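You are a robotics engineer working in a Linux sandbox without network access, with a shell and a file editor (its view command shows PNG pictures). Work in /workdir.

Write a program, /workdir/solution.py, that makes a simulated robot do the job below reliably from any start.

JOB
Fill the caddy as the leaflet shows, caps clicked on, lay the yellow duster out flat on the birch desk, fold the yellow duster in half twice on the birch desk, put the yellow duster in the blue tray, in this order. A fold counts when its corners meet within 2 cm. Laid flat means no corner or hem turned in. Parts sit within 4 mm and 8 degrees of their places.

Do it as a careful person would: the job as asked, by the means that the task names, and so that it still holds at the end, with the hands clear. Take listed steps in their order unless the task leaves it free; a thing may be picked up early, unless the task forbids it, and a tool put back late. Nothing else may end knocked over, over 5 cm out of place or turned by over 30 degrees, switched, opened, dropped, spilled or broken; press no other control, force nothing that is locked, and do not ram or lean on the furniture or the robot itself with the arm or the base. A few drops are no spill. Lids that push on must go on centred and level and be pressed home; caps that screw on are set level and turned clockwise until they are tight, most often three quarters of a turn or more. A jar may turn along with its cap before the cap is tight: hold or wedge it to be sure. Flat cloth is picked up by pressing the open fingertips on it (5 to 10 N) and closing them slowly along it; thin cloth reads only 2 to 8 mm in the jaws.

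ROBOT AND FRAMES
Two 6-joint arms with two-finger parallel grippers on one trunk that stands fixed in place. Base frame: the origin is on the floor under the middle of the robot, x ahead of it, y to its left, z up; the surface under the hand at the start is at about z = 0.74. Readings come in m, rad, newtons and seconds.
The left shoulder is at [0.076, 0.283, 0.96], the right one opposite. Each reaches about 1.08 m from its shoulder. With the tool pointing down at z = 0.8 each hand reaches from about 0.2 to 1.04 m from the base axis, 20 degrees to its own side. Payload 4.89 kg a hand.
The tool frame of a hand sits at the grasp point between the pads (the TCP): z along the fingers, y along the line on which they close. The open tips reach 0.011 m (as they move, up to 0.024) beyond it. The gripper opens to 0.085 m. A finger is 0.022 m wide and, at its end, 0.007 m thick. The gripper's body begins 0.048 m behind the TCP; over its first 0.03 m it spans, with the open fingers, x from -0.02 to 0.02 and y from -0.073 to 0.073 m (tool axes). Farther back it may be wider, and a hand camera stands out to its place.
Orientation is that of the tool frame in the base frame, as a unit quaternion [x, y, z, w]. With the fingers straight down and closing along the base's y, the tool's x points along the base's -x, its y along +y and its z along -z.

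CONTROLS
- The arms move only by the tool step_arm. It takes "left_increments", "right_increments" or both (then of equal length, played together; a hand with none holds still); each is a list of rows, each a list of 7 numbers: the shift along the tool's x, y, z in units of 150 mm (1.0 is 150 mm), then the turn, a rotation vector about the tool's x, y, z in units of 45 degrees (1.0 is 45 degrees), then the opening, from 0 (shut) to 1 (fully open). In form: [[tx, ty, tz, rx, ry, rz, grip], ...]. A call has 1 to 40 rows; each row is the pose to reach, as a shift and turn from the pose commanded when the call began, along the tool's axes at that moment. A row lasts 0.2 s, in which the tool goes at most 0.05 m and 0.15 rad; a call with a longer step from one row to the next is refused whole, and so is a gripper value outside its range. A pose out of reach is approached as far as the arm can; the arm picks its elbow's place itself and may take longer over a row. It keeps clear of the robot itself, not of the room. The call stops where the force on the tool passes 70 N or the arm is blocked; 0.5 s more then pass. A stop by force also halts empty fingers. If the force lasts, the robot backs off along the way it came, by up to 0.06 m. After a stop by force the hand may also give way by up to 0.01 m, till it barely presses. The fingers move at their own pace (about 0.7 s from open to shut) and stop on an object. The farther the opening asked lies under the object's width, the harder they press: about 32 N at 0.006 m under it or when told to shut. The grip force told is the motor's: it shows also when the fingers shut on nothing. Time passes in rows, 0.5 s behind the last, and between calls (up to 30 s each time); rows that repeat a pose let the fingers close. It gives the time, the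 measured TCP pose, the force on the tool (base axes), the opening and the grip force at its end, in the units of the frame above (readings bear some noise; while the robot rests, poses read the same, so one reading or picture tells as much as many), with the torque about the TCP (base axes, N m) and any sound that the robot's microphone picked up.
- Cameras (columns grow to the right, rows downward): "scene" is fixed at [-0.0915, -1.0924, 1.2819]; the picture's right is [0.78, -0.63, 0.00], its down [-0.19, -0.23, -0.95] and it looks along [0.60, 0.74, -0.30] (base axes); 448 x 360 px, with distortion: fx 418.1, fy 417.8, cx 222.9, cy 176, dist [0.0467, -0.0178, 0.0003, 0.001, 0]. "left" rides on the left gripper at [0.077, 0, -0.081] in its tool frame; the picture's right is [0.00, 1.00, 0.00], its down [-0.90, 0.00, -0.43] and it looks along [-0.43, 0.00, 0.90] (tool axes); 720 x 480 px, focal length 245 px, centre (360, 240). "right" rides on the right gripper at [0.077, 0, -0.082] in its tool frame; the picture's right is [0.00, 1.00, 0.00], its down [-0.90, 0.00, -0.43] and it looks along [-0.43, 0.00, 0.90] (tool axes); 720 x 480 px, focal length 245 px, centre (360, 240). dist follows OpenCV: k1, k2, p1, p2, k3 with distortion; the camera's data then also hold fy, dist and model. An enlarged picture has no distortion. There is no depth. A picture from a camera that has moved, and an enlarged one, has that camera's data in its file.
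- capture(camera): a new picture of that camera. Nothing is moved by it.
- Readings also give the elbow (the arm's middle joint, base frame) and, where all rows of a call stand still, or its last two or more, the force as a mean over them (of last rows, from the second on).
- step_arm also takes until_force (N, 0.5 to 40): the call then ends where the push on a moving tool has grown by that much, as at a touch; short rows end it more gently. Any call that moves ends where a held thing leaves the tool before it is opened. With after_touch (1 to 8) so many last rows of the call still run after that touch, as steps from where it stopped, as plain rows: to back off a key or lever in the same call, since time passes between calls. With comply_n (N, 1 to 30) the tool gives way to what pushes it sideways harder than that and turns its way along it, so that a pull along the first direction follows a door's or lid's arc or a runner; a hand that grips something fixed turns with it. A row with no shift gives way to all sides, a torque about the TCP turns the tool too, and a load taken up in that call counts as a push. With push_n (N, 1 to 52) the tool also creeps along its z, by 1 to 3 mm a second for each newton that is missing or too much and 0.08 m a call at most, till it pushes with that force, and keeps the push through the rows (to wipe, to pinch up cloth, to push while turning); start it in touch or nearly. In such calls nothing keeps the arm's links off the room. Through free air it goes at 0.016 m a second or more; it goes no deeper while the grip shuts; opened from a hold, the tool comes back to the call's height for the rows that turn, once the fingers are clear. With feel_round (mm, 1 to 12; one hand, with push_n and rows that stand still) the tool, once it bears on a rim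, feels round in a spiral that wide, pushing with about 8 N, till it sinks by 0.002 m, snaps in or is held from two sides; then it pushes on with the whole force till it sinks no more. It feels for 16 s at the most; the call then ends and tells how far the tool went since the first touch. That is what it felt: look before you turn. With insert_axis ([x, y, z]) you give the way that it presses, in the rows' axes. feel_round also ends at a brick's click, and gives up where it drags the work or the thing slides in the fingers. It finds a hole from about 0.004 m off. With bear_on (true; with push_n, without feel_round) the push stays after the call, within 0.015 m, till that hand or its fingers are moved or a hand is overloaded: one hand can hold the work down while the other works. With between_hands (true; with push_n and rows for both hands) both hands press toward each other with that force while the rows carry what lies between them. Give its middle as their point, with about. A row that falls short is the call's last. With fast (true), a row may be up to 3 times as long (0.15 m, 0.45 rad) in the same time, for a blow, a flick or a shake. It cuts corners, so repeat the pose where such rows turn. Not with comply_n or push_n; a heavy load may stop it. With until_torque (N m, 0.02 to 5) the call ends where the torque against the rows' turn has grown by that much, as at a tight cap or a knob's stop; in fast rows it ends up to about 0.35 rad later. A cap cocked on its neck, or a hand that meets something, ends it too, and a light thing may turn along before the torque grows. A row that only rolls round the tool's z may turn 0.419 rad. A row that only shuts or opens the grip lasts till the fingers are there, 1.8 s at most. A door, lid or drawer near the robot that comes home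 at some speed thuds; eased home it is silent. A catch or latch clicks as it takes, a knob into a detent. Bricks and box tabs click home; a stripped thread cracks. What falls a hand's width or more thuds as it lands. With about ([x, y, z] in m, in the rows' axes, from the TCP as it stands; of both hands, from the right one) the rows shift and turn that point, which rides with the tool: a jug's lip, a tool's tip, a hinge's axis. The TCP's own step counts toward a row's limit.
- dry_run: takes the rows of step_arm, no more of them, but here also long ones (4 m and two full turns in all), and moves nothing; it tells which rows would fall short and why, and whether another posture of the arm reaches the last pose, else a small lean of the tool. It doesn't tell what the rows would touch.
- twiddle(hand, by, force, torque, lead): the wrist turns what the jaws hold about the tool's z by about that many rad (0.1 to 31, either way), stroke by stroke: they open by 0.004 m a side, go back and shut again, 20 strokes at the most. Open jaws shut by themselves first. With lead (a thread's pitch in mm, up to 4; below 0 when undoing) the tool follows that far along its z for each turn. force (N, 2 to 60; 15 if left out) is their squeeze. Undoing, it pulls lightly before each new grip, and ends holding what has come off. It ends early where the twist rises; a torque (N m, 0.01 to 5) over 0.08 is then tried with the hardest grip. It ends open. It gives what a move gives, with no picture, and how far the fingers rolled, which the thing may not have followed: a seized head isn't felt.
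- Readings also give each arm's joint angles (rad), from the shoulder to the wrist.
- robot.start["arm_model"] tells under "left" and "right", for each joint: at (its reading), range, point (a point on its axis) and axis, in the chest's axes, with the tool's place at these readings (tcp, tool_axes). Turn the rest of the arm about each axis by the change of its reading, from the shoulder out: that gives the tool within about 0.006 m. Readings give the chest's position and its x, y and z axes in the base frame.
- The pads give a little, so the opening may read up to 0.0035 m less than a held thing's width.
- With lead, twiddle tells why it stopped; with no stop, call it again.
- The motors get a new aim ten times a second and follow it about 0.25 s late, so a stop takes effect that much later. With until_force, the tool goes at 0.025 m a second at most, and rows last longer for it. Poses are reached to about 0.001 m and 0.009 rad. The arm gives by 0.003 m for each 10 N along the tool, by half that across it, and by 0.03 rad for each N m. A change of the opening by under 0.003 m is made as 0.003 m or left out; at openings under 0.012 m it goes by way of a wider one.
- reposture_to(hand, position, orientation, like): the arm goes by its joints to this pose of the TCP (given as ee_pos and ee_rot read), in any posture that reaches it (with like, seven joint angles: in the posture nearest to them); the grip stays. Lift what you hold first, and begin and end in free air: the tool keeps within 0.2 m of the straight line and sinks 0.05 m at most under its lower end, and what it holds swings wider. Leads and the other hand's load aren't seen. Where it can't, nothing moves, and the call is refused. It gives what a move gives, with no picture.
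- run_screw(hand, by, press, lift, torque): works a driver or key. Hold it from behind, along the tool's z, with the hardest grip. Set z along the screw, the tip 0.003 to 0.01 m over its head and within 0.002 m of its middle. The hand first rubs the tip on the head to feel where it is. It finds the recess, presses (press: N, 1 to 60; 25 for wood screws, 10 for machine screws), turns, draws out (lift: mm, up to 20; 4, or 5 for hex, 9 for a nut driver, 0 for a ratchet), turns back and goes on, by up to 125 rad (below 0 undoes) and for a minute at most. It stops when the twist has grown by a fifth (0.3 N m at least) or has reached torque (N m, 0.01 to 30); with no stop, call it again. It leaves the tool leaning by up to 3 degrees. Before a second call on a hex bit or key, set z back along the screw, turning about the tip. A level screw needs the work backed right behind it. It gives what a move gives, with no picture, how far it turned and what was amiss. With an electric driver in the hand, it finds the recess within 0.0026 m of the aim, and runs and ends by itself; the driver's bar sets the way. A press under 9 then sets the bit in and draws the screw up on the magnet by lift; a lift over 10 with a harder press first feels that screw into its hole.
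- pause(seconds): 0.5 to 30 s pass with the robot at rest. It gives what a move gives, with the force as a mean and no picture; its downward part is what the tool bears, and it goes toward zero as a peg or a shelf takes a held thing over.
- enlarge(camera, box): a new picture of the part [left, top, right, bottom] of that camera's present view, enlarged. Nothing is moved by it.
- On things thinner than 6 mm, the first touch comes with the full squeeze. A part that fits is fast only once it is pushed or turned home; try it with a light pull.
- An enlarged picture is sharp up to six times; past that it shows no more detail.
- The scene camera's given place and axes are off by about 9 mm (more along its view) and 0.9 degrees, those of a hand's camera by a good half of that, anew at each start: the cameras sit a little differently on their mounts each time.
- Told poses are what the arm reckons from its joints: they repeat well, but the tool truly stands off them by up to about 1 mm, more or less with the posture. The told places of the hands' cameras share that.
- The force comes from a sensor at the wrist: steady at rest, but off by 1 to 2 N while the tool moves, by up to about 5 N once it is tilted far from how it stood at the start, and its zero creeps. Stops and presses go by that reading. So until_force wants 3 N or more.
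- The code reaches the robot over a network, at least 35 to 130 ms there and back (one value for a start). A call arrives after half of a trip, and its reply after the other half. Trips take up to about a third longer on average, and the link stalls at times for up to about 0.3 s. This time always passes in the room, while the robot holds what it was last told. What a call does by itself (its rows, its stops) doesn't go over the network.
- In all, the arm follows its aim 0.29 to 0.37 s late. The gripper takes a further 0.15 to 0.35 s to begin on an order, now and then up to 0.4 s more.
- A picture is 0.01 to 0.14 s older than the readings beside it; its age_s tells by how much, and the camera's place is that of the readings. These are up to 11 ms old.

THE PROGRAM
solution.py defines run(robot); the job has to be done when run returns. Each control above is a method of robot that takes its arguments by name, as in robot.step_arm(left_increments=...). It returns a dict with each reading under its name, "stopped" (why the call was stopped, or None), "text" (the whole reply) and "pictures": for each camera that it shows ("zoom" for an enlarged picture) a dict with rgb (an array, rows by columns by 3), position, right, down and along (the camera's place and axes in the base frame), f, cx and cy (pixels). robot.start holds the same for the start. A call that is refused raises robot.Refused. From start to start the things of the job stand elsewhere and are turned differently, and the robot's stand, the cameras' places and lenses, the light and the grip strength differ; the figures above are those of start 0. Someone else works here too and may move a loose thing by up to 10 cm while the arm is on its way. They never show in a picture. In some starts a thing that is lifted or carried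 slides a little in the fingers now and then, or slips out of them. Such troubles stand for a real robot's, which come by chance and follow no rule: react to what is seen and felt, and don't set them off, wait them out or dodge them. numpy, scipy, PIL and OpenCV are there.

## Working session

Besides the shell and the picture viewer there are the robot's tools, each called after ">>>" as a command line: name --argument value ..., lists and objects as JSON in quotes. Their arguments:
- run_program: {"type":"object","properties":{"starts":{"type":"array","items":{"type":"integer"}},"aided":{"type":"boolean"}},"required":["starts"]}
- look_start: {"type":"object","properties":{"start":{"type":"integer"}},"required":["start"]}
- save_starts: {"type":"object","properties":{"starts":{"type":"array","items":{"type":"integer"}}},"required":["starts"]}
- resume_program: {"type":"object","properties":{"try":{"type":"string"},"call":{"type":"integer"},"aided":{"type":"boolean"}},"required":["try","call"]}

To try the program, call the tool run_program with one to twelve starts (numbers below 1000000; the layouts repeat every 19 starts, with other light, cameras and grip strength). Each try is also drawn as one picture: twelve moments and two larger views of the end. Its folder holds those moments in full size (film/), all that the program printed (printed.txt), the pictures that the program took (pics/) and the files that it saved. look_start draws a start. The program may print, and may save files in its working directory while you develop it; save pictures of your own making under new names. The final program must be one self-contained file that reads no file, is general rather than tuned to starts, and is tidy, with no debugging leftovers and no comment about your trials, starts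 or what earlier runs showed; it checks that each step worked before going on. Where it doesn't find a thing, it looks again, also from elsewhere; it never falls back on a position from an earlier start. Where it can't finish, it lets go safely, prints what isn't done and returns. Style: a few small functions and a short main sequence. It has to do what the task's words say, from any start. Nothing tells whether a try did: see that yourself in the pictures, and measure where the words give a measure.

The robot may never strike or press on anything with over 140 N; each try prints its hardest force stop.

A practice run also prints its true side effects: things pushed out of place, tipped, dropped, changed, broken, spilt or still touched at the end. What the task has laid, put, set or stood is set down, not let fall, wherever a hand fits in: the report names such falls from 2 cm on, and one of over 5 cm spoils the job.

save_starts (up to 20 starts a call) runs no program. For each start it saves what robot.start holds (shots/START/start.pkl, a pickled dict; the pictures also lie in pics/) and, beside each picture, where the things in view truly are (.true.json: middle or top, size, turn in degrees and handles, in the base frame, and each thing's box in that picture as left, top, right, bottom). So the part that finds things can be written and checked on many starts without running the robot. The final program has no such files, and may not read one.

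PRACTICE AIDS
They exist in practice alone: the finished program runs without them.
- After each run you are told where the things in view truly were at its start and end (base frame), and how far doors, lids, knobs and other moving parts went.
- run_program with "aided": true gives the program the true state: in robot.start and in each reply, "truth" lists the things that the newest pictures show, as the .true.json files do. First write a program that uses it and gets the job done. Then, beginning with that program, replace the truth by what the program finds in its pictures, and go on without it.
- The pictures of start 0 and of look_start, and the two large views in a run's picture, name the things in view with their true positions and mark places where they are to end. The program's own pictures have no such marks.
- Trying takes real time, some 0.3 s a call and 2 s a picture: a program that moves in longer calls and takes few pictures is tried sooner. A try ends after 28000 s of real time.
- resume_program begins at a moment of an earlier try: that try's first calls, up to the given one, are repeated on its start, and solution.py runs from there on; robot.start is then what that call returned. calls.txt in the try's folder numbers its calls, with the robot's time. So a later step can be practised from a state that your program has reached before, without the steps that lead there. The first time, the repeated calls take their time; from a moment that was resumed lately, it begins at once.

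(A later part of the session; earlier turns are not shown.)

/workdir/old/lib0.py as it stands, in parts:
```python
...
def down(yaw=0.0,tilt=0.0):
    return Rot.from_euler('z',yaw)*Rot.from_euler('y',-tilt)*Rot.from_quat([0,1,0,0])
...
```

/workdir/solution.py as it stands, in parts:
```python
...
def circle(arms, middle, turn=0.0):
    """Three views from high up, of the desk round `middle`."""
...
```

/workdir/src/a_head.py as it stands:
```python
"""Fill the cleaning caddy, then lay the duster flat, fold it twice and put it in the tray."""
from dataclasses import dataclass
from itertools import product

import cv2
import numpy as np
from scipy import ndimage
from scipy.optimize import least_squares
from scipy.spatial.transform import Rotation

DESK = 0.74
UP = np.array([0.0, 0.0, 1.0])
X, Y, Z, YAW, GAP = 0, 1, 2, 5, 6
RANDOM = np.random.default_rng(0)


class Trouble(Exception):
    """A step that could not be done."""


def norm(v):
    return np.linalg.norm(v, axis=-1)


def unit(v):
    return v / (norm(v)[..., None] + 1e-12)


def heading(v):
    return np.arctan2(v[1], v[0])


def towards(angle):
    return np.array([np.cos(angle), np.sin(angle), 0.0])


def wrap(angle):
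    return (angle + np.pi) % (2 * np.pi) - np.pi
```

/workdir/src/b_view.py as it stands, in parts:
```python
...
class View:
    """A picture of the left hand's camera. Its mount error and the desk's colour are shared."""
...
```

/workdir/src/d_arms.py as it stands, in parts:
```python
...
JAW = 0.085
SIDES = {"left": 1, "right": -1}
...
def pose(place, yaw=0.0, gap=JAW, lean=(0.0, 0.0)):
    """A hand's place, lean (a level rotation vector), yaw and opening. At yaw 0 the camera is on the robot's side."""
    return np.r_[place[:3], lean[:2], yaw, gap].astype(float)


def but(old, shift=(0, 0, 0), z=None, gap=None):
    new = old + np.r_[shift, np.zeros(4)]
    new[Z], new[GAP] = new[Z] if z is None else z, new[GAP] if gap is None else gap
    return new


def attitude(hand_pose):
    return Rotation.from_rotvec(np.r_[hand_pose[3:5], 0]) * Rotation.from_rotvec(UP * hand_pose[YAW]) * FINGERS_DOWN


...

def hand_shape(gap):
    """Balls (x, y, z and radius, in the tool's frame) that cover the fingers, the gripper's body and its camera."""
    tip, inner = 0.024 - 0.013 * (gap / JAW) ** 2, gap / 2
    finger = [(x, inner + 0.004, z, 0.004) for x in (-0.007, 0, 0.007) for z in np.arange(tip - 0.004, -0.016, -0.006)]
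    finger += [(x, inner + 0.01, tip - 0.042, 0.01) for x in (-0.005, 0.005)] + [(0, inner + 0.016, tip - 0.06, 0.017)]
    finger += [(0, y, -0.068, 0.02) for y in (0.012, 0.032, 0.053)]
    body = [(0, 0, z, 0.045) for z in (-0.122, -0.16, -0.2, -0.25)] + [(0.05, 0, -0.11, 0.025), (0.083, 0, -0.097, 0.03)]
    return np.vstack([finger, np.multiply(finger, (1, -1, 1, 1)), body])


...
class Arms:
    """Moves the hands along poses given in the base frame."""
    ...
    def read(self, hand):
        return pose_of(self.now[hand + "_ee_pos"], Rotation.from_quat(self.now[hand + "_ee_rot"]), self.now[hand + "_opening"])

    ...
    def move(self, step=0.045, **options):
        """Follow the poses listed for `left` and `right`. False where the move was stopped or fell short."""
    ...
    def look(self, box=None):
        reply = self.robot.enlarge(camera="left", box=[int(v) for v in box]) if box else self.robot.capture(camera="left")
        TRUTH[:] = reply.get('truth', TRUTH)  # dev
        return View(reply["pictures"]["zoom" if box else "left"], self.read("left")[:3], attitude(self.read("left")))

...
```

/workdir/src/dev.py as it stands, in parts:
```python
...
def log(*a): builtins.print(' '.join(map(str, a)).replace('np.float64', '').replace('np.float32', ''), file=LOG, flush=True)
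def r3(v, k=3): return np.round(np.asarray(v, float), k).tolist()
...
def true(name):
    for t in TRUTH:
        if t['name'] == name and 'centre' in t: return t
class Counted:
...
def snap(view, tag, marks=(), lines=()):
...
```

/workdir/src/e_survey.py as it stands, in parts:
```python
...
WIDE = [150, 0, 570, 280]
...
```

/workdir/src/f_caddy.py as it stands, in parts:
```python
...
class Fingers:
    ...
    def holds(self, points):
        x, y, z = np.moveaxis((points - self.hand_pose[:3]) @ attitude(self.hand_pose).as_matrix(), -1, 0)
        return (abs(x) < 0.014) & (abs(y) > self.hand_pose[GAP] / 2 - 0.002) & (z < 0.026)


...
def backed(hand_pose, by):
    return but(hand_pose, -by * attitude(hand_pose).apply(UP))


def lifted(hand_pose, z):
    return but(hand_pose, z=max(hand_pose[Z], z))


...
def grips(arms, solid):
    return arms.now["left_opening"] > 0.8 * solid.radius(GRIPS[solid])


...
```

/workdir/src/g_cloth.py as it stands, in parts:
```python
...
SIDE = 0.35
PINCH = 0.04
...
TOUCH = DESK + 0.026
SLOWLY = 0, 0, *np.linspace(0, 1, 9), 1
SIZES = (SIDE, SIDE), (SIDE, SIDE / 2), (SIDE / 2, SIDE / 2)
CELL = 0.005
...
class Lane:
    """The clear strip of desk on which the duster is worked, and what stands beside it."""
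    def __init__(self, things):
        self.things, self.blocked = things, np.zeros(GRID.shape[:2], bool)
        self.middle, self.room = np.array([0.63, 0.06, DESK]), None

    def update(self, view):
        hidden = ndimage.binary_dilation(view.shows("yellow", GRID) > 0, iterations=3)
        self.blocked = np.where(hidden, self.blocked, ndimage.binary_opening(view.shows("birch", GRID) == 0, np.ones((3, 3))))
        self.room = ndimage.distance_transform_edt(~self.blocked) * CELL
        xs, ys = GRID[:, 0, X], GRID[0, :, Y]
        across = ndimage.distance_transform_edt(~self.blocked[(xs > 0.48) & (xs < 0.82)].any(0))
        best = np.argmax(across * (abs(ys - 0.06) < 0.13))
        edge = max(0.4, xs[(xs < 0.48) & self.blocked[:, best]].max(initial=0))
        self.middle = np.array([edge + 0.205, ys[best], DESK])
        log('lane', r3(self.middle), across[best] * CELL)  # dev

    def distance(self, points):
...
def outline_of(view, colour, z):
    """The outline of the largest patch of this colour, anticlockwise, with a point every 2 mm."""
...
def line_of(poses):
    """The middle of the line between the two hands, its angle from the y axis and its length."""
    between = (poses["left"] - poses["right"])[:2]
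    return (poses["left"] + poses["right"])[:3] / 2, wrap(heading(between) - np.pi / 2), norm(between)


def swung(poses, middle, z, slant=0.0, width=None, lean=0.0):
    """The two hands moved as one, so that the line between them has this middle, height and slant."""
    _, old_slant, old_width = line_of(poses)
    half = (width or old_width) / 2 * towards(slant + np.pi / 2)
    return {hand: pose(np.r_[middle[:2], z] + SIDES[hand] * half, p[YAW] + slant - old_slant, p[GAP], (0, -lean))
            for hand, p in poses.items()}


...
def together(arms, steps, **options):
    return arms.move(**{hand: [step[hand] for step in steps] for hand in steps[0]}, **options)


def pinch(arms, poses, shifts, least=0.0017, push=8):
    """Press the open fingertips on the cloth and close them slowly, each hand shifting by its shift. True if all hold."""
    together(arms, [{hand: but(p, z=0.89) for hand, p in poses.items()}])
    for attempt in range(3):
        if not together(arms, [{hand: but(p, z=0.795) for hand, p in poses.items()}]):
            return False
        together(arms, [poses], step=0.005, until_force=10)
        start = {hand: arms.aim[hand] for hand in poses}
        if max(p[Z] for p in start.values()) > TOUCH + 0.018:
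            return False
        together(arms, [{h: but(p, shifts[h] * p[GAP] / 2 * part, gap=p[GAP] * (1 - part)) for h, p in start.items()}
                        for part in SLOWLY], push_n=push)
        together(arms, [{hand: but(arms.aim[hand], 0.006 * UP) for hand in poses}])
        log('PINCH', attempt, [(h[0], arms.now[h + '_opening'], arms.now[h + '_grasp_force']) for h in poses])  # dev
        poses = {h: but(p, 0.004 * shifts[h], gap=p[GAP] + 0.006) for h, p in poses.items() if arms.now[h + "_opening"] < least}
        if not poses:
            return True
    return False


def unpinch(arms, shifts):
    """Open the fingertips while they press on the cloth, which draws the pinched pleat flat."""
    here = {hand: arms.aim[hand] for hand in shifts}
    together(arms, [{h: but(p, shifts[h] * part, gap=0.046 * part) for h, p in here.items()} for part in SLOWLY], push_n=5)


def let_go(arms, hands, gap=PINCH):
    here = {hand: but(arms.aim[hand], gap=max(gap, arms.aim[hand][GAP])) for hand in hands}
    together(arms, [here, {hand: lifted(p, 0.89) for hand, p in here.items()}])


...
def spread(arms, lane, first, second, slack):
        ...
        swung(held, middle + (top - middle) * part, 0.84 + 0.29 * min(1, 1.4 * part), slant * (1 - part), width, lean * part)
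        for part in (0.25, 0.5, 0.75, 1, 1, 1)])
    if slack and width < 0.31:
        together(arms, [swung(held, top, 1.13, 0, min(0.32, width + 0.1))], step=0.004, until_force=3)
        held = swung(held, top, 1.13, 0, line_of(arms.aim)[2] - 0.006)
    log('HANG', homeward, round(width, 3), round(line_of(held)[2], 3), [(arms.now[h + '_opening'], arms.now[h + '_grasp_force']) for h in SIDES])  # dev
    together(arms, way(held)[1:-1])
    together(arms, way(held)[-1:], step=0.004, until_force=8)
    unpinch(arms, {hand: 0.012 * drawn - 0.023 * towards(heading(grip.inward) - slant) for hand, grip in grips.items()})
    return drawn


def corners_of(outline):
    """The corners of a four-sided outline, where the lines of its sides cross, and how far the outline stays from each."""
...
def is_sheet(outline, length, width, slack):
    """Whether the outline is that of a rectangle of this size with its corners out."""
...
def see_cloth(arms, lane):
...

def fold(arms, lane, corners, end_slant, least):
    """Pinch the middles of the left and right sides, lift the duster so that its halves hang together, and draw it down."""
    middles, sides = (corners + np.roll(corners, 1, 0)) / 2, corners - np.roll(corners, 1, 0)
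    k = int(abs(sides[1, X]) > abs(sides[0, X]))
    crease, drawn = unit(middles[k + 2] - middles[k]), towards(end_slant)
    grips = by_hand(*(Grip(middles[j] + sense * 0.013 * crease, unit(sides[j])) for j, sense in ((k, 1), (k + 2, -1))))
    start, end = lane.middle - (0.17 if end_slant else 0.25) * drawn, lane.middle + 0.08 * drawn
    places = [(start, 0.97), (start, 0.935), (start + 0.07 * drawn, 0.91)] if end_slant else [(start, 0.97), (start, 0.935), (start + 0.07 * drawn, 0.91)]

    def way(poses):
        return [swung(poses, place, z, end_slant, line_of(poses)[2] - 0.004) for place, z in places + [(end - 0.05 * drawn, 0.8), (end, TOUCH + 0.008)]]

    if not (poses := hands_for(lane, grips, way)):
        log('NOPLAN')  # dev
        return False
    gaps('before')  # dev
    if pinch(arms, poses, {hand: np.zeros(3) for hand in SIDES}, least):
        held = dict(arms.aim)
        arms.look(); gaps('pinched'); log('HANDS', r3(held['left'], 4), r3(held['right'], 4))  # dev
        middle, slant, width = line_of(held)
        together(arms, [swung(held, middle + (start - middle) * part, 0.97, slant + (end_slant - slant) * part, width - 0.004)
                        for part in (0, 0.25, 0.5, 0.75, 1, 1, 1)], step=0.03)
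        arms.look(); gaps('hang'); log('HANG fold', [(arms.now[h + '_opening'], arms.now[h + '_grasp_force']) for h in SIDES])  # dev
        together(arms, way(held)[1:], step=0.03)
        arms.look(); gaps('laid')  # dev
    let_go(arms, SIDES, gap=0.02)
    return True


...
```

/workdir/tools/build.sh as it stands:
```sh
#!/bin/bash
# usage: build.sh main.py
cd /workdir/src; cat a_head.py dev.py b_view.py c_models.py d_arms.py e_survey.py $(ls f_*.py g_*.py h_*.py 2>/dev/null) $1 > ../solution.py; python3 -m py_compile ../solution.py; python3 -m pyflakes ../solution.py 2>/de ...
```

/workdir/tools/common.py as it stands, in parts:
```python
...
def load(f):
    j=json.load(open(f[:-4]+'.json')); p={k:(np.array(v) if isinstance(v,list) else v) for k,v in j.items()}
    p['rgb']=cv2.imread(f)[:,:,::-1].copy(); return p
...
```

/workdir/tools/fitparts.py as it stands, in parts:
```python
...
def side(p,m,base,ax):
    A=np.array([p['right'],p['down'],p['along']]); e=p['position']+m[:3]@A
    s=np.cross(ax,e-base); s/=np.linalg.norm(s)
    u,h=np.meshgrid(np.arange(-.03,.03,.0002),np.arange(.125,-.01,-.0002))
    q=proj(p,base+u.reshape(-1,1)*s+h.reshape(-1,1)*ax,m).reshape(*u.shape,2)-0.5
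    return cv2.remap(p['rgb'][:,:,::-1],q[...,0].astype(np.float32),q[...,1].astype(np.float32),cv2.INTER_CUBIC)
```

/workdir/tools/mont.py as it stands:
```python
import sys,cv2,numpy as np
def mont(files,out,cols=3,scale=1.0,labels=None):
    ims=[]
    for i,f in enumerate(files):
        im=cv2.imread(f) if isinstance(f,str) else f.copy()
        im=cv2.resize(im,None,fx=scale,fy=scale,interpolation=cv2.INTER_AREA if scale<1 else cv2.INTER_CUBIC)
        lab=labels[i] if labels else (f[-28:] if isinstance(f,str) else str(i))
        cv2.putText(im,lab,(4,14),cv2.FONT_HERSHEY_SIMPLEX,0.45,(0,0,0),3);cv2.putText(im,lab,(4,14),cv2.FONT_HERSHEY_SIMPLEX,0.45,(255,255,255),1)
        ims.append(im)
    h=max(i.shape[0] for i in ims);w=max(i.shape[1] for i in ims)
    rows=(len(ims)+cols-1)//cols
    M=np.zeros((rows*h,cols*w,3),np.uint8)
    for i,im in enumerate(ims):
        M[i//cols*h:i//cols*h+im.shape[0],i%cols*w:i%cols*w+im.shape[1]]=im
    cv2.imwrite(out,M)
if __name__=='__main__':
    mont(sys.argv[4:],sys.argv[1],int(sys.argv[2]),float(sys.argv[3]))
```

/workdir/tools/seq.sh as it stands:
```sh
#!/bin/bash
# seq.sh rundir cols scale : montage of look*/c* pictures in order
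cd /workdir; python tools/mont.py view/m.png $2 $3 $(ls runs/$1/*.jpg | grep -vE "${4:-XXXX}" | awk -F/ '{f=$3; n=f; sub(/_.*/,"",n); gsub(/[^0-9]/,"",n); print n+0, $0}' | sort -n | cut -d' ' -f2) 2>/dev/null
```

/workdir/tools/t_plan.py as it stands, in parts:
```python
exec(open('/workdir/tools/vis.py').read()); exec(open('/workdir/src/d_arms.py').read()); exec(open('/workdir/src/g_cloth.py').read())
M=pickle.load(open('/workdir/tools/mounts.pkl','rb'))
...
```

```bash
cd /workdir; grep -E "TRY|MOVED|GAPS|Trace|Error|Trouble" runs/027_start14/log.txt | cut -c1-200; tools/seq.sh 027_start14 5 0.42
```

```text
GAPS start [353, 7, 353, 6, 356, 351] 0.51 0.758 [[0.414, 0.119, 0.747], [0.759, 0.198, 0.741], [0.76, 0.205, 0.742], [0.416, 0.124, 0.75]]
TRY 0.085 8 0.013
GAPS before [352, 7, 350, 5, 353, 349] 0.51 0.758 [[0.441, 0.129, 0.747], [0.793, 0.138, 0.741], [0.794, 0.145, 0.742], [0.444, 0.133, 0.75]]
MOVED [[37, 2, 0], [-30, -6, 0], [-31, -8, 0], [37, 2, 0]] [(0.0104, 28.1), (0.0067, 9.0)]
TRY 0.06 8 0.013
GAPS before [341, 5, 337, 7, 342, 336] 0.48 0.759 [[0.449, 0.13, 0.747], [0.79, 0.132, 0.741], [0.791, 0.137, 0.742], [0.454, 0.135, 0.749]]
MOVED [[20, -2, 0], [-25, 3, 0], [-26, 2, 1], [20, -1, 0]] [(0.0048, 5.0), (0.0053, 3.0)]
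TRY 0.06 20 0.013
GAPS before [347, 5, 342, 7, 347, 342] 0.49 0.758 [[0.442, 0.126, 0.747], [0.789, 0.135, 0.741], [0.789, 0.14, 0.742], [0.447, 0.131, 0.749]]
MOVED [[22, -1, 0], [-22, -1, 0], [-22, -1, 1], [23, 0, 0]] [(0.0115, 26.6), (0.0067, 5.1)]
TRY 0.04 20 0.013
GAPS before [345, 4, 340, 7, 345, 340] 0.5 0.758 [[0.441, 0.124, 0.747], [0.786, 0.138, 0.741], [0.786, 0.142, 0.743], [0.446, 0.129, 0.749]]
MOVED [[11, 3, 0], [-11, 4, 0], [-12, 4, 0], [14, 4, 0]] [(0.0025, 28.7), (0.0036, 28.5)]
TRY 0.085 20 0.013
GAPS before [347, 4, 338, 10, 347, 339] 0.49 0.758 [[0.436, 0.123, 0.747], [0.783, 0.146, 0.741], [0.782, 0.15, 0.743], [0.444, 0.129, 0.749]]
MOVED [[34, -1, 0], [-34, -4, 0], [-33, -4, -1], [34, -1, 1]] [(0.0109, 28.4), (0.0064, 2.9)]
TRY 0.06 8 0.03
GAPS before [339, 5, 324, 14, 336, 327] 0.48 0.763 [[0.439, 0.12, 0.747], [0.777, 0.146, 0.741], [0.774, 0.151, 0.741], [0.45, 0.129, 0.748]]
MOVED [[25, 3, 0], [-23, -1, 0], [-23, -1, 0], [25, 3, 0]] [(0.0059, 7.5), (0.0039, 28.6)]
GAPS end [338, 6, 324, 14, 335, 326] 0.48 0.759 [[0.437, 0.121, 0.747], [0.774, 0.151, 0.741], [0.771, 0.157, 0.741], [0.448, 0.13, 0.748]]
```

View /workdir/view/m.png

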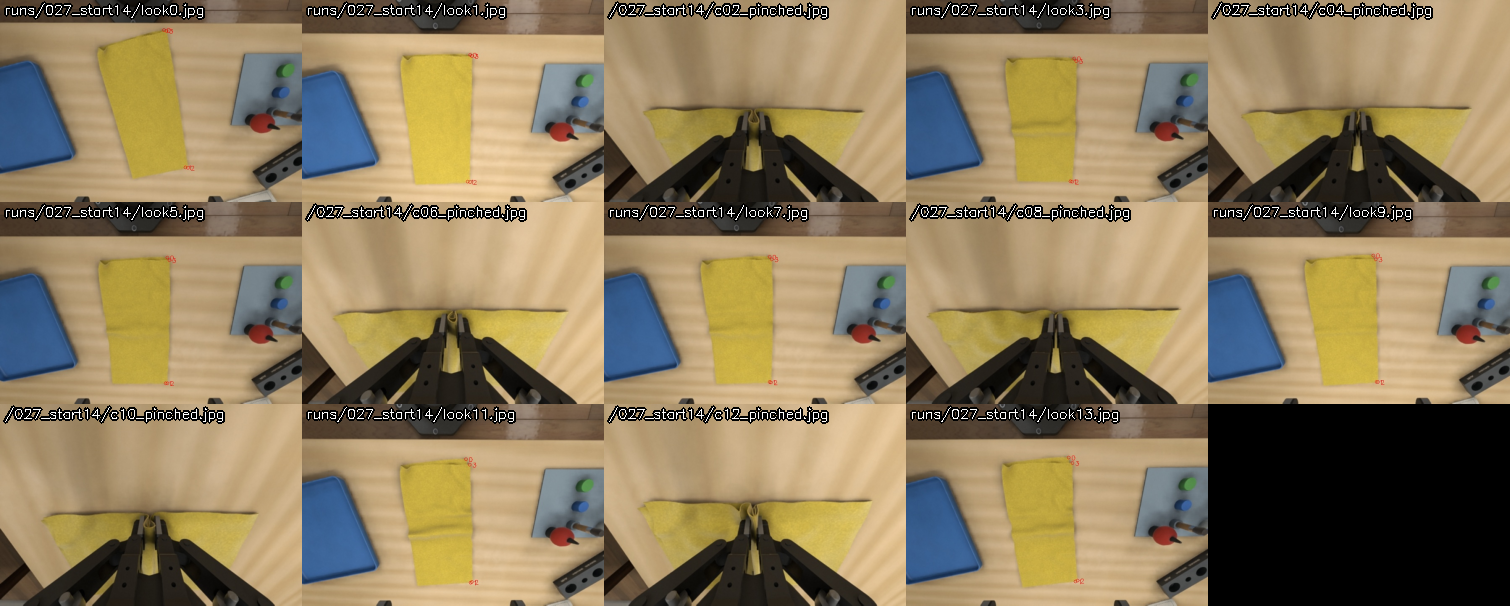

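```bash
cd /workdir
python - <<'E'
s=open('/workdir/src/g_cloth.py').read()
a=s.index('def pinch('); b=s.index('def let_go(')
s=s[:a]+'''def touch_down(arms, poses):
    """Set the fingertips on the cloth. False where something else is in the way."""
    floor = {hand: but(p, z=DESK + fingertip(p[GAP])) for hand, p in poses.items()}
    if not together(arms, [{hand: but(p, z=z) for hand, p in poses.items()} for z in (max(0.8, min(arms.aim[h][Z] for h in poses)), 0.795)]):
        return False
    together(arms, [floor], step=0.005, until_force=7)
    return all(arms.aim[hand][Z] < floor[hand][Z] + 0.024 for hand in poses)


def work_fingers(arms, shifts, gap, push):
    """Open or close the fingers slowly while their tips press on the cloth, each hand shifting by its shift."""
    start = {hand: arms.aim[hand] for hand in shifts}
    steps = []
    for part in (0, 0, *np.linspace(0, 1, 1 + round(max(abs(p[GAP] - gap) for p in start.values()) / 0.005)), 1):
        gaps = {hand: p[GAP] + (gap - p[GAP]) * part for hand, p in start.items()}
        steps.append({h: but(p, shifts[h] * part + UP * (fingertip(gaps[h]) - fingertip(p[GAP])), gap=gaps[h]) for h, p in start.items()})
    together(arms, steps, push_n=push)


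def pinch(arms, poses, inwards, tries=3):
    """Pinch up a pleat; a hand with an inward direction keeps its inner finger still. True if all hands hold."""
    together(arms, [{hand: but(p, z=0.89) for hand, p in poses.items()}])
    for attempt in range(tries):
        if not touch_down(arms, poses):
            return False
        work_fingers(arms, {hand: inwards[hand] * p[GAP] / 2 for hand, p in poses.items()}, 0.0, 8)
        together(arms, [{hand: but(arms.aim[hand], 0.006 * UP) for hand in poses}])
        log('PINCH', attempt, [(h[0], arms.now[h + '_opening'], arms.now[h + '_grasp_force']) for h in poses])  # dev
        poses = {h: but(p, 0.004 * inwards[h], gap=p[GAP] + 0.01) for h, p in poses.items() if arms.now[h + "_opening"] < 0.0017}
        if not poses:
            return True
    return False


'''+s[b:]
s=s.replace("    unpinch(arms, {hand: 0.012 * drawn - 0.023 * towards(heading(grip.inward) - slant) for hand, grip in grips.items()})","    work_fingers(arms, {hand: 0.012 * drawn - 0.023 * towards(heading(grip.inward) - slant) for hand, grip in grips.items()}, 0.046, 5)")
s=s.replace("SLOWLY = 0, 0, *np.linspace(0, 1, 9), 1\n","")
s=s.replace("self.middle, self.room = np.array([0.63, 0.06, DESK]), None","self.middle, self.edge, self.room = np.array([0.63, 0.06, DESK]), 0.42, None")
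s=s.replace('''        edge = max(0.4, xs[(xs < 0.48) & self.blocked[:, best]].max(initial=0))
        self.middle = np.array([edge + 0.205, ys[best], DESK])
        log('lane', r3(self.middle), across[best] * CELL)  # dev
''','''        rim = outline_of(view, "birch", DESK)
        self.edge = np.median(rim[(rim[:, X] < 0.47) & (abs(rim[:, Y] - ys[best]) < 0.25), X])
        self.middle = np.array([self.edge + 0.205, ys[best], DESK])
        log('lane', r3(self.middle), across[best] * CELL, round(self.edge, 4))  # dev
''')
a=s.index('def fold(')
s=s[:a]
open('/workdir/src/g_cloth.py','w').write(s)
d=open('/workdir/src/d_arms.py').read()
d=d.replace('''def hand_shape(gap):''','''def fingertip(gap):
    """How far the fingertips reach beyond the TCP."""
    return 0.024 - 0.013 * (gap / JAW) ** 2


def hand_shape(gap):''').replace("tip, inner = 0.024 - 0.013 * (gap / JAW) ** 2, gap / 2","tip, inner = fingertip(gap), gap / 2")
open('/workdir/src/d_arms.py','w').write(d)
v=open('/workdir/src/dev.py').read()
v+='''
def state(arms, tag):
    v = arms.look(); SEEN[0] += 1; cv2.imwrite(f'c{SEEN[0]:02d}_{tag}.jpg', np.clip(v.rgb[:, :, ::-1], 0, 255).astype(np.uint8))
    d = true('yellow duster')
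    if d:
        C = np.array(d['own_corners']); log('STATE', tag, np.round((C - [0, 0, DESK]) * 1e3).astype(int).tolist(), round(1e3 * norm(C[:, None] - C).max()), [(arms.now[h + '_opening'], arms.now[h + '_grasp_force']) for h in SIDES])
'''
open('/workdir/src/dev.py','w').write(v)
E
cat > src/h_fold.py <<'E'
# ---------------------------------------------------------------- folding and stowing

PLEATS = 0.06, 0.08
BIAS = 0.0, 0.0
OVERHANG = 0.032
AHEAD = towards(0.0)


def axis_of(corners, near):
    """The direction of the sheet's sides that is nearest to this one."""
    sides = corners - np.roll(corners, 1, 0)
    return unit(max(sides - np.roll(sides, 2, 0), key=lambda side: unit(side) @ near))


def slide(arms, start, end, axis, turn):
    """Press the left hand's open fingertips on the cloth, in line with its axis, and turn and shove it over the desk."""
    yaw = wrap(2 * (heading(axis) + turn / 2) + np.pi) / 2 - turn / 2
    together(arms, [{"left": pose((*start[:2], 0.89), yaw), "right": pose((0.5, start[Y] - 0.45, 1.0), gap=PINCH)}])
    if touch_down(arms, {"left": arms.aim["left"]}):
        here = arms.aim["left"]
        arms.move(left=[here, here] + [pose((*end[:2], here[Z]), yaw + turn)] * 2, step=0.015, push_n=8)
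    arms.move(left=[lifted(arms.aim["left"], 0.89)])


def tips_at(place, yaw, gap, lean, finger=0.0):
    """The pose at which the fingertips' middle is at the place, or with `finger` the tip of the lower finger."""
    hand_pose = backed(pose(place, yaw, gap, lean), fingertip(gap))
    across = attitude(hand_pose).apply([0, 1, 0])
    return but(hand_pose, finger * np.sign(across[Z]) * across * gap / 2)


def fold(arms, lane, corners, stage):
    """Pinch the middles of the left and right sides, lift the duster till its halves hang together, and draw it down."""
    along = axis_of(corners, AHEAD)
    sides = sorted(zip(corners, np.roll(corners, 1, 0)), key=lambda side: np.cross(along, side[0] + side[1])[Z])
    poses = {}
    for hand, (first, second) in (("right", sides[0]), ("left", sides[-1])):
        hem = unit(second - first) * np.sign((second - first) @ along)
        place = (first + second) / 2 - SIDES[hand] * 0.014 * np.cross(UP, hem) + BIAS[stage] * hem
        poses[hand] = pose(place, heading(hem) - SIDES[hand] * np.pi / 2, PLEATS[stage])
    poses = {hand: poses[hand] for hand in SIDES}
    gaps('before')  # dev
    if pinch(arms, poses, {hand: np.zeros(3) for hand in SIDES}, 1):
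        held = dict(arms.aim)
        state(arms, 'pinched'); log('HANDS', r3(held['left'], 4), r3(held['right'], 4))  # dev
        middle, slant, width = line_of(held)
        top = np.array([lane.middle[X] + 0.13, middle[Y], 0.0])
        together(arms, [swung(held, middle + (top - middle) * part, 0.96, slant * (1 - part), width - 0.002) for part in (0, 1, 1, 1, 1)], step=0.03)
        state(arms, 'hang')  # dev
        drop = SIDE / 2 - PLEATS[stage] / 2
        way = (0.0, drop + 0.012, 0.0), (0.07, drop - 0.025, 0.2), (0.17, 0.04, 0.5), (0.21, 0.012, 0.65)
        laid = [{hand: tips_at((top[X] - back, p[Y], DESK + height), p[YAW], 0.0, (0, -lean)) for hand, p in swung(held, top, 0, 0, width - 0.002).items()}
                for back, height, lean in way]
        together(arms, laid, step=0.025)
        state(arms, 'laid')  # dev
        opened = {hand: but(p, 0.008 * UP, gap=0.024) for hand, p in laid[-1].items()}
        together(arms, [opened, opened, {hand: but(p, (-0.05, 0, 0.025)) for hand, p in opened.items()}], step=0.015)
        state(arms, 'free')  # dev
    let_go(arms, SIDES)


def see_tray(arms, lane):
    """The tray's middle, and the direction of its axis that is nearest to straight ahead."""
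    together(arms, [{"left": pose((0.6, lane.middle[Y] - 0.12, 1.14)), "right": pose((0.3, -0.65, 1.05), gap=PINCH)}])
    outline = outline_of(arms.look([0, 0, 450, 300]), "blue", DESK + 0.02)
    middle, size, angle = cv2.minAreaRect(outline[:, :2].astype(np.float32))
    log('TRAY', r3(middle), r3(size), angle, true('blue tray'))  # dev
    return np.r_[middle, DESK], towards(wrap(4 * np.radians(angle)) / 4)


def pointing(tip, direction, lean, gap, finger=0.0):
    """The right hand's pose with its fingers leaning in this direction, one above the other."""
    return tips_at(tip, direction - np.pi / 2, gap, lean * np.cross(towards(direction), UP), finger)


def take_overhang(arms, lane, y):
    """Take the corner that juts over the desk's edge by its faces, with the right hand. True if it holds."""
    def at(out, height, gap):
        return pointing(np.array([lane.edge - 0.014 - out, y + 0.026, DESK + height]), 1.1, 1.0, gap, 1.0)

    if not (arms.move(right=[at(0.05, 0.1, 0.07), at(0.05, -0.03, 0.07), at(0.05, -0.03, 0.07)])
            and arms.move(right=[at(0, -0.03, 0.07), at(0, 0.002, 0.07)], step=0.005, until_force=6)):
        arms.move(right=[but(arms.aim["right"], (-0.05, 0, 0)), at(0.05, 0.1, 0.07)])
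        return False
    state(arms, 'under')  # dev
    arms.move(right=[at(0, 0.002, gap) for gap in (0.05, 0.035, 0.025, 0.018, 0.012, 0.006, 0, 0)])
    state(arms, 'gripped')  # dev
    return arms.now["right_opening"] > 0.002


def stow(arms, lane, corners):
    """Take the folded duster by its four corners, which lie at the near right, and draw it down into the tray."""
    tray, axis = see_tray(arms, lane)
    arms.move(left=[pose((0.52, corners[:, Y].max() + 0.12, 1.0), -np.pi / 2)])
    if take_overhang(arms, lane, np.sort(corners[corners[:, X].argsort()[:2], Y])[0]):
        diagonal = heading(axis) + np.pi / 4
        end, here = tray - 0.085 * towards(diagonal), arms.aim["right"][:3]
        arms.move(right=[but(arms.aim["right"], 0.03 * UP), pointing(here + (0.06, 0.06, 0.14), 1.1, 0.7, 0.0), pointing(here + (0.09, 0.09, 0.26), 1.1, 0.3, 0.0)], step=0.025)
        state(arms, 'hang')  # dev
        arms.move(left=[pose((0.55, 0.2, 1.1), -np.pi / 2)])
        way = (0.21, 0.27, 0.3), (0.21, 0.27, 0.3), (0.2, 0.225, 0.3), (0.13, 0.17, 0.4), (0.03, 0.05, 0.55), (0.0, 0.018, 0.6)
        arms.move(right=[pointing(end + back * towards(diagonal) + height * UP, diagonal + 0.3, lean, 0.0) for back, height, lean in way], step=0.025)
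        state(arms, 'laid')  # dev
        opened = pointing(end + 0.016 * UP, diagonal + 0.3, 0.6, 0.024, 1.0)
        arms.move(right=[opened, opened, but(backed(opened, 0.05), -0.015 * towards(diagonal))], step=0.012)
    let_go(arms, ["right"])


def put_away(arms, lane, outline):
    """Fold the flat duster twice and put it in the tray."""
    for stage in (0, 1):
        fold(arms, lane, corners_of(outline)[0], stage)
        outline = see_cloth(arms, lane); gaps(f'fold{stage + 1}')
        if not is_sheet(outline, *SIZES[stage + 1], 0.03):
            raise Trouble("bad fold")
        corners = corners_of(outline)[0]
        hems = axis_of(corners, AHEAD)
        slide(arms, corners.mean(0), lane.middle + (0.0, -0.04, 0) if stage == 0 else (lane.edge + SIDE / 4 + 0.01, lane.middle[Y] + 0.08), np.cross(UP, hems), -np.pi / 2 - heading(hems))
        outline = see_cloth(arms, lane); gaps('turned')
    corners = corners_of(outline)[0]
    along = axis_of(corners, AHEAD)
    near = corners[corners[:, X].argsort()[:2]].mean(0)
    slide(arms, near + 0.09 * along, (lane.edge - OVERHANG + 0.09, near[Y]), np.cross(UP, along), -heading(along))
    outline = see_cloth(arms, lane); gaps('at edge')
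    stow(arms, lane, corners_of(outline)[0])
    see_tray(arms, lane); v = arms.look([0, 0, 450, 300]); gaps('tray'); SEEN[0] += 1; snap(v, f'look{SEEN[0]}'); log('LOOK', SEEN[0])  # dev
E
cat > src/x4.py <<'E'
def run(robot):
    View.mount = np.array([0.0050327,-0.00147472,-0.0027848,-0.00075358,-0.00411312,-0.00238079]); View.birch = np.array([175,155.4,122.4])
    arms = Arms(Counted(robot)); lane = Lane([]); lane.middle[1] = 0.13
    try:
        put_away(arms, lane, see_cloth(arms, lane))
    except Exception:
        import traceback; log(traceback.format_exc())
E
tools/build.sh x4.py
```

```text
(no output)
```

>>> resume_program --try "009_start0" --call 51 --aided true

```text
start 0: the program ran to its end; ended at 236 s after 62 calls; force stops 0; side effects: none; picture: runs/028_start0/film.png
truly, at the start (base frame, m): cleaning caddy middle [0.747, 0.487, 0.757], turned -83.0 degrees; mister bottle middle [0.485, 0.463, 0.799], turned -169.0 degrees; swab tube middle [0.562, 0.533, 0.786], turned -172.0 degrees; dusting brush middle [0.597, 0.462, 0.802], turned -90.0 degrees; air blower middle [0.691, 0.528, 0.784], turned 111.0 degrees; mister cap middle [0.477, 0.529, 0.76], turned -55.0 degrees; tube cap middle [0.458, 0.399, 0.755], turned -103.0 degrees; yellow duster middle [0.721, 0.159, 0.758], its own corners [[0.677, 0.141, 0.741], [0.635, 0.211, 0.764], [0.811, 0.152, 0.744], [0.834, 0.077, 0.742]], 21% lying open; blue tray top [0.586, -0.22, 0.744], turned -91.0 degrees; blue tray middle [0.586, -0.22, 0.754], turned -91.0 degrees; bottle board middle [0.549, 0.462, 0.754], turned -90.0 degrees
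truly, at the end (base frame, m): cleaning caddy middle [0.747, 0.487, 0.757], turned -83.0 degrees; swab tube middle [0.562, 0.533, 0.786], turned -172.0 degrees; dusting brush middle [0.597, 0.462, 0.802], turned -90.0 degrees; air blower middle [0.691, 0.528, 0.784], turned 111.0 degrees; yellow duster middle [0.455, 0.216, 0.743], its own corners [[0.393, 0.128, 0.741], [0.38, 0.139, 0.728], [0.369, 0.128, 0.72], [0.384, 0.127, 0.729]], 27% lying open; birch desk top [0.799, 0.137, 0.74], turned 90.0 degrees; blue tray top [0.586, -0.22, 0.744], turned -91.0 degrees
```

```bash
cd /workdir; grep -E "STATE|GAPS|PINCH|sheet|^lane|Trace|Error|Trouble" runs/028_start0/log.txt | cut -c1-200; grep STOP runs/028_start0/log.txt | grep -v "changed by" | cut -c1-260; tools/seq.sh 028_start0 5 0.42
```

```text
lane [0.602, 0.135, 0.74] 0.23 0.397
GAPS before [351, 348, 339, 351, 493, 489] 0.99 0.754 [[0.469, -0.021, 0.741], [0.82, -0.029, 0.741], [0.826, 0.319, 0.744], [0.487, 0.33, 0.754]]
PINCH 0 [('l', 0.01, 29.8), ('r', 0.0036, 6.2)]
STATE pinched [[498, -25, 1], [794, -29, 1], [805, 323, 3], [512, 328, 13]] 464 [(0.01, 29.8), (0.0036, 6.2)]
STATE hang [[732, -29, 47], [764, -23, 58], [754, 324, 38], [729, 321, 49]] 354 [(0.01, 30.3), (0.0036, 6.5)]
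STATE laid [[665, -26, 1], [672, -22, 3], [673, 331, 2], [658, 332, 1]] 358 [(0.0029, 7.6), (0.0036, 6.1)]
STATE free [[665, -25, 1], [672, -22, 3], [673, 331, 2], [659, 332, 1]] 357 [(0.024, 0.0), (0.0244, 0.0)]
lane [0.588, 0.135, 0.74] 0.23 0.3828
GAPS fold1 [7, 353, 14, 357, 356, 354] 0.49 0.763 [[0.665, -0.025, 0.741], [0.672, -0.022, 0.743], [0.673, 0.331, 0.742], [0.659, 0.332, 0.741]]
sheet [0.356, 0.178, 0.353, 0.173] [0.002, 0.01, 0.008, 0.001] 1.01 [[0.505, -0.023], [0.678, -0.025], [0.68, 0.331], [0.502, 0.329]]
lane [0.602, 0.135, 0.74] 0.23 0.3973
GAPS turned [8, 349, 14, 354, 353, 350] 0.5 0.762 [[0.417, 0.008, 0.741], [0.421, 0.001, 0.743], [0.77, 0.024, 0.742], [0.77, 0.038, 0.741]]
GAPS before [8, 349, 14, 354, 353, 350] 0.5 0.762 [[0.417, 0.008, 0.741], [0.421, 0.001, 0.743], [0.77, 0.024, 0.742], [0.77, 0.038, 0.741]]
PINCH 0 [('l', 0.0048, 8.0), ('r', 0.0048, 7.4)]
STATE pinched [[450, 17, 1], [453, 10, 3], [731, 17, 2], [734, 34, 1]] 285 [(0.0048, 8.0), (0.0048, 7.4)]
STATE hang [[736, 42, 45], [728, 27, 53], [748, 7, 51], [742, 28, 49]] 37 [(0.0043, 7.8), (0.0048, 6.6)]
STATE laid [[670, 41, 4], [660, 23, 1], [669, 5, 1], [672, 25, 1]] 36 [(0.0043, 6.8), (0.0043, 5.4)]
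STATE free [[671, 41, 4], [660, 23, 1], [671, 8, 1], [673, 25, 1]] 33 [(0.0244, 0.0), (0.0244, 0.1)]
lane [0.588, 0.135, 0.74] 0.23 0.3834
GAPS fold2 [21, 18, 17, 16, 33, 13] 0.27 0.764 [[0.671, 0.041, 0.744], [0.66, 0.023, 0.741], [0.671, 0.008, 0.741], [0.673, 0.025, 0.741]]
sheet [0.194, 0.185, 0.183, 0.176] [0.0, 0.005, 0.016, 0.008] 1.101 [[0.494, 0.009], [0.67, 0.006], [0.677, 0.2], [0.492, 0.192]]
lane [0.592, 0.135, 0.74] 0.23 0.3871
GAPS turned [20, 17, 17, 15, 32, 12] 0.27 0.764 [[0.423, 0.127, 0.745], [0.405, 0.137, 0.741], [0.391, 0.126, 0.739], [0.408, 0.125, 0.741]]
lane [0.602, 0.135, 0.74] 0.23 0.3967
GAPS at edge [21, 17, 17, 15, 31, 12] 0.27 0.763 [[0.393, 0.128, 0.741], [0.38, 0.139, 0.728], [0.369, 0.128, 0.72], [0.384, 0.127, 0.729]]
GAPS tray [21, 17, 17, 15, 31, 12] 0.27 0.763 [[0.393, 0.128, 0.741], [0.38, 0.139, 0.728], [0.369, 0.128, 0.72], [0.384, 0.127, 0.729]]
  #44 t=201.9 re=339 l n=4 aim=[0.481, 0.214, 0.89, 0.0, -0.008, -1.565, 0.085] d=[-0.7, 0.9, -52.9] F=[0.4, 0.3, 0.1] op=0.0848 gf=0.1  STOP stopped in row 3 (left hand): the held thing left the tool; the comman
```

View /workdir/view/m.png

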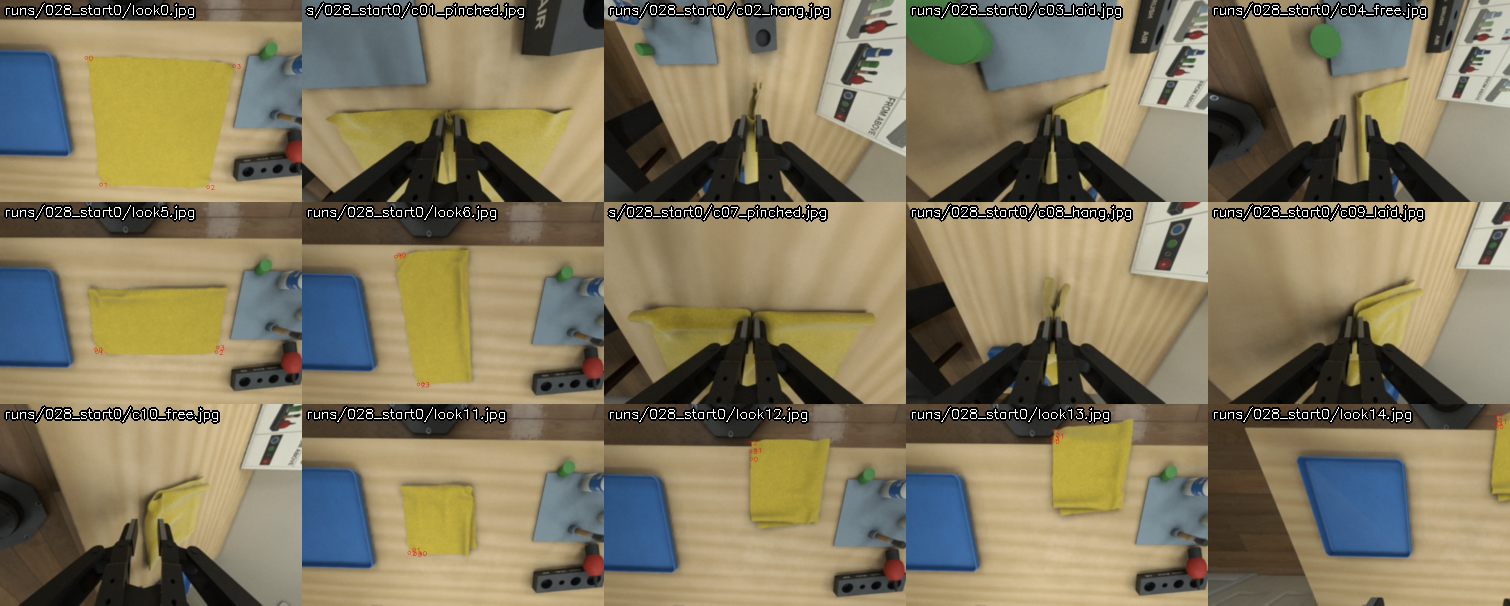

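```bash
cd /workdir; grep HANDS runs/028_start0/log.txt; tail -22 runs/028_start0/log.txt | grep -E "#5[0-9]" | cut -c1-230; cat > tools/ol.py <<'E'
import sys,pickle,numpy as np,cv2
sys.path.insert(0,'/workdir'); import os; os.chdir('/tmp')
import solution as S
ims=[]
for f in sys.argv[1:]:
    o,d,rgb,eye,axes,fo,cen=pickle.load(open('/workdir/runs/'+f,'rb'))
    c=S.corners_of(o)[0]; print(f,np.round(c[:,:2]*1e3).astype(int).tolist(), d and np.round(np.array(d['own_corners'])*1e3).astype(int).tolist())
    m=(o.min(0)+o.max(0))/2; xs,ys=np.meshgrid(m[0]+np.arange(-0.21,0.21,0.0006),m[1]+np.arange(-0.21,0.21,0.0006),indexing='ij')
    P=np.stack([xs,ys,0*xs+0.743],-1); s=(P-eye)@axes.T; u=(cen+fo*s[...,:2]/s[...,2:]-0.5).astype(np.float32)
    im=cv2.remap(rgb[:,:,::-1],u[...,0],u[...,1],cv2.INTER_CUBIC); px=lambda p:(int((p[1]-ys[0,0])/0.0006),int((p[0]-xs[0,0])/0.0006))
    for p in c: cv2.circle(im,px(p),3,(255,0,0),1)
    for p in d['own_corners']: cv2.circle(im,px(p),2,(0,0,255),-1)
    ims.append(im[:700,:700])
cv2.imwrite('/workdir/view/m.png',np.hstack(ims))
E
python tools/ol.py 028_start0/o5.pkl 028_start0/o6.pkl 028_start0/o11.pkl
```

```text
HANDS [0.6544, 0.3135, 0.7686, -0.0029, -0.0028, -1.6217, 0.0] [0.6427, -0.0111, 0.7669, -0.0015, -0.0042, 1.5269, 0.0]
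HANDS [0.58, 0.1676, 0.7685, 0.0015, -0.0014, -1.5015, 0.0] [0.5925, 0.0201, 0.7687, -0.0043, 0.0013, 1.6274, 0.0]
  #50 t=213.5 re=365 l n=6 aim=[0.445, 0.216, 0.755, 0.0, 0.0, 0.0, 0.085] d=[1.2, 0.4, -0.9] F=[3.6, -1.0, 8.4] op=0.0856 gf=1.8  
  #51 t=215.0 re=370 l n=4 aim=[0.446, 0.217, 0.89, -0.002, -0.004, -0.008, 0.085] d=[-1.4, -0.3, -3.0] F=[0.2, -0.5, -0.4] op=0.0848 gf=0.0  
  #52 t=217.2 re=372 l n=8 aim=[0.572, 0.135, 1.14, 0.0, 0.0, 0.0, 0.085] d=[0.6, -0.1, 0.0] F=[0.4, -0.1, -0.5] op=0.0848 gf=0.1  
  #52 t=217.2 re=372 r n=8 aim=[0.5, -0.265, 1.0, 0.0, 0.0, 0.0, 0.04] d=[0.3, -0.1, 0.3] F=[-0.3, -0.4, 0.4] op=0.0404 gf=0.1  
  #54 t=220.0 re=376 l n=10 aim=[0.6, 0.015, 1.14, 0.0, 0.0, 0.0, 0.085] d=[0.1, -0.1, 0.1] F=[-0.5, -0.1, -0.5] op=0.0848 gf=0.1  
  #54 t=220.0 re=376 r n=10 aim=[0.3, -0.65, 1.05, 0.0, 0.0, 0.0, 0.04] d=[-0.5, 0.1, 0.1] F=[-0.5, -0.1, 0.1] op=0.0404 gf=0.1  
  #56 t=223.0 re=381 l n=11 aim=[0.52, 0.428, 1.0, 0.0, 0.0, -1.571, 0.085] d=[-1.4, 0.2, 0.0] F=[0.2, -0.7, -0.8] op=0.0848 gf=0.0  
  #57 t=227.9 re=386 r n=23 aim=[0.335, 0.156, 0.748, 0.891, -0.454, -0.471, 0.07] d=[-1.4, -0.4, 48.9] F=[1.8, -1.0, 0.6] op=0.0703 gf=0.1 ['right hand out of reach, approached as far as the arm can: row 21 (row 21: the arm would
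  #58 t=228.8 re=386 r n=5 aim=[0.335, 0.156, 0.878, 0.891, -0.454, -0.471, 0.07] d=[-1.1, -0.5, -81.3] F=[1.8, -0.9, 0.5] op=0.0703 gf=0.1 ['right hand out of reach, approached as far as the arm can: row 1 (row 1: the arm would m
  #59 t=230.2 re=388 r n=4 aim=[0.334, 0.155, 0.89, 0.889, -0.454, -0.467, 0.07] d=[1.2, -0.5, -1.0] F=[1.1, -1.3, 0.4] op=0.0703 gf=0.1  
028_start0/o5.pkl [[505, -23], [678, -25], [680, 331], [502, 329]] [[665, -25, 741], [672, -22, 743], [673, 331, 742], [659, 332, 741]]
028_start0/o6.pkl [[417, -4], [770, 17], [756, 194], [403, 169]] [[417, 8, 741], [421, 1, 743], [770, 24, 742], [770, 38, 741]]
028_start0/o11.pkl [[494, 9], [670, 6], [677, 200], [492, 192]] [[671, 41, 744], [660, 23, 741], [671, 8, 741], [673, 25, 741]]
```

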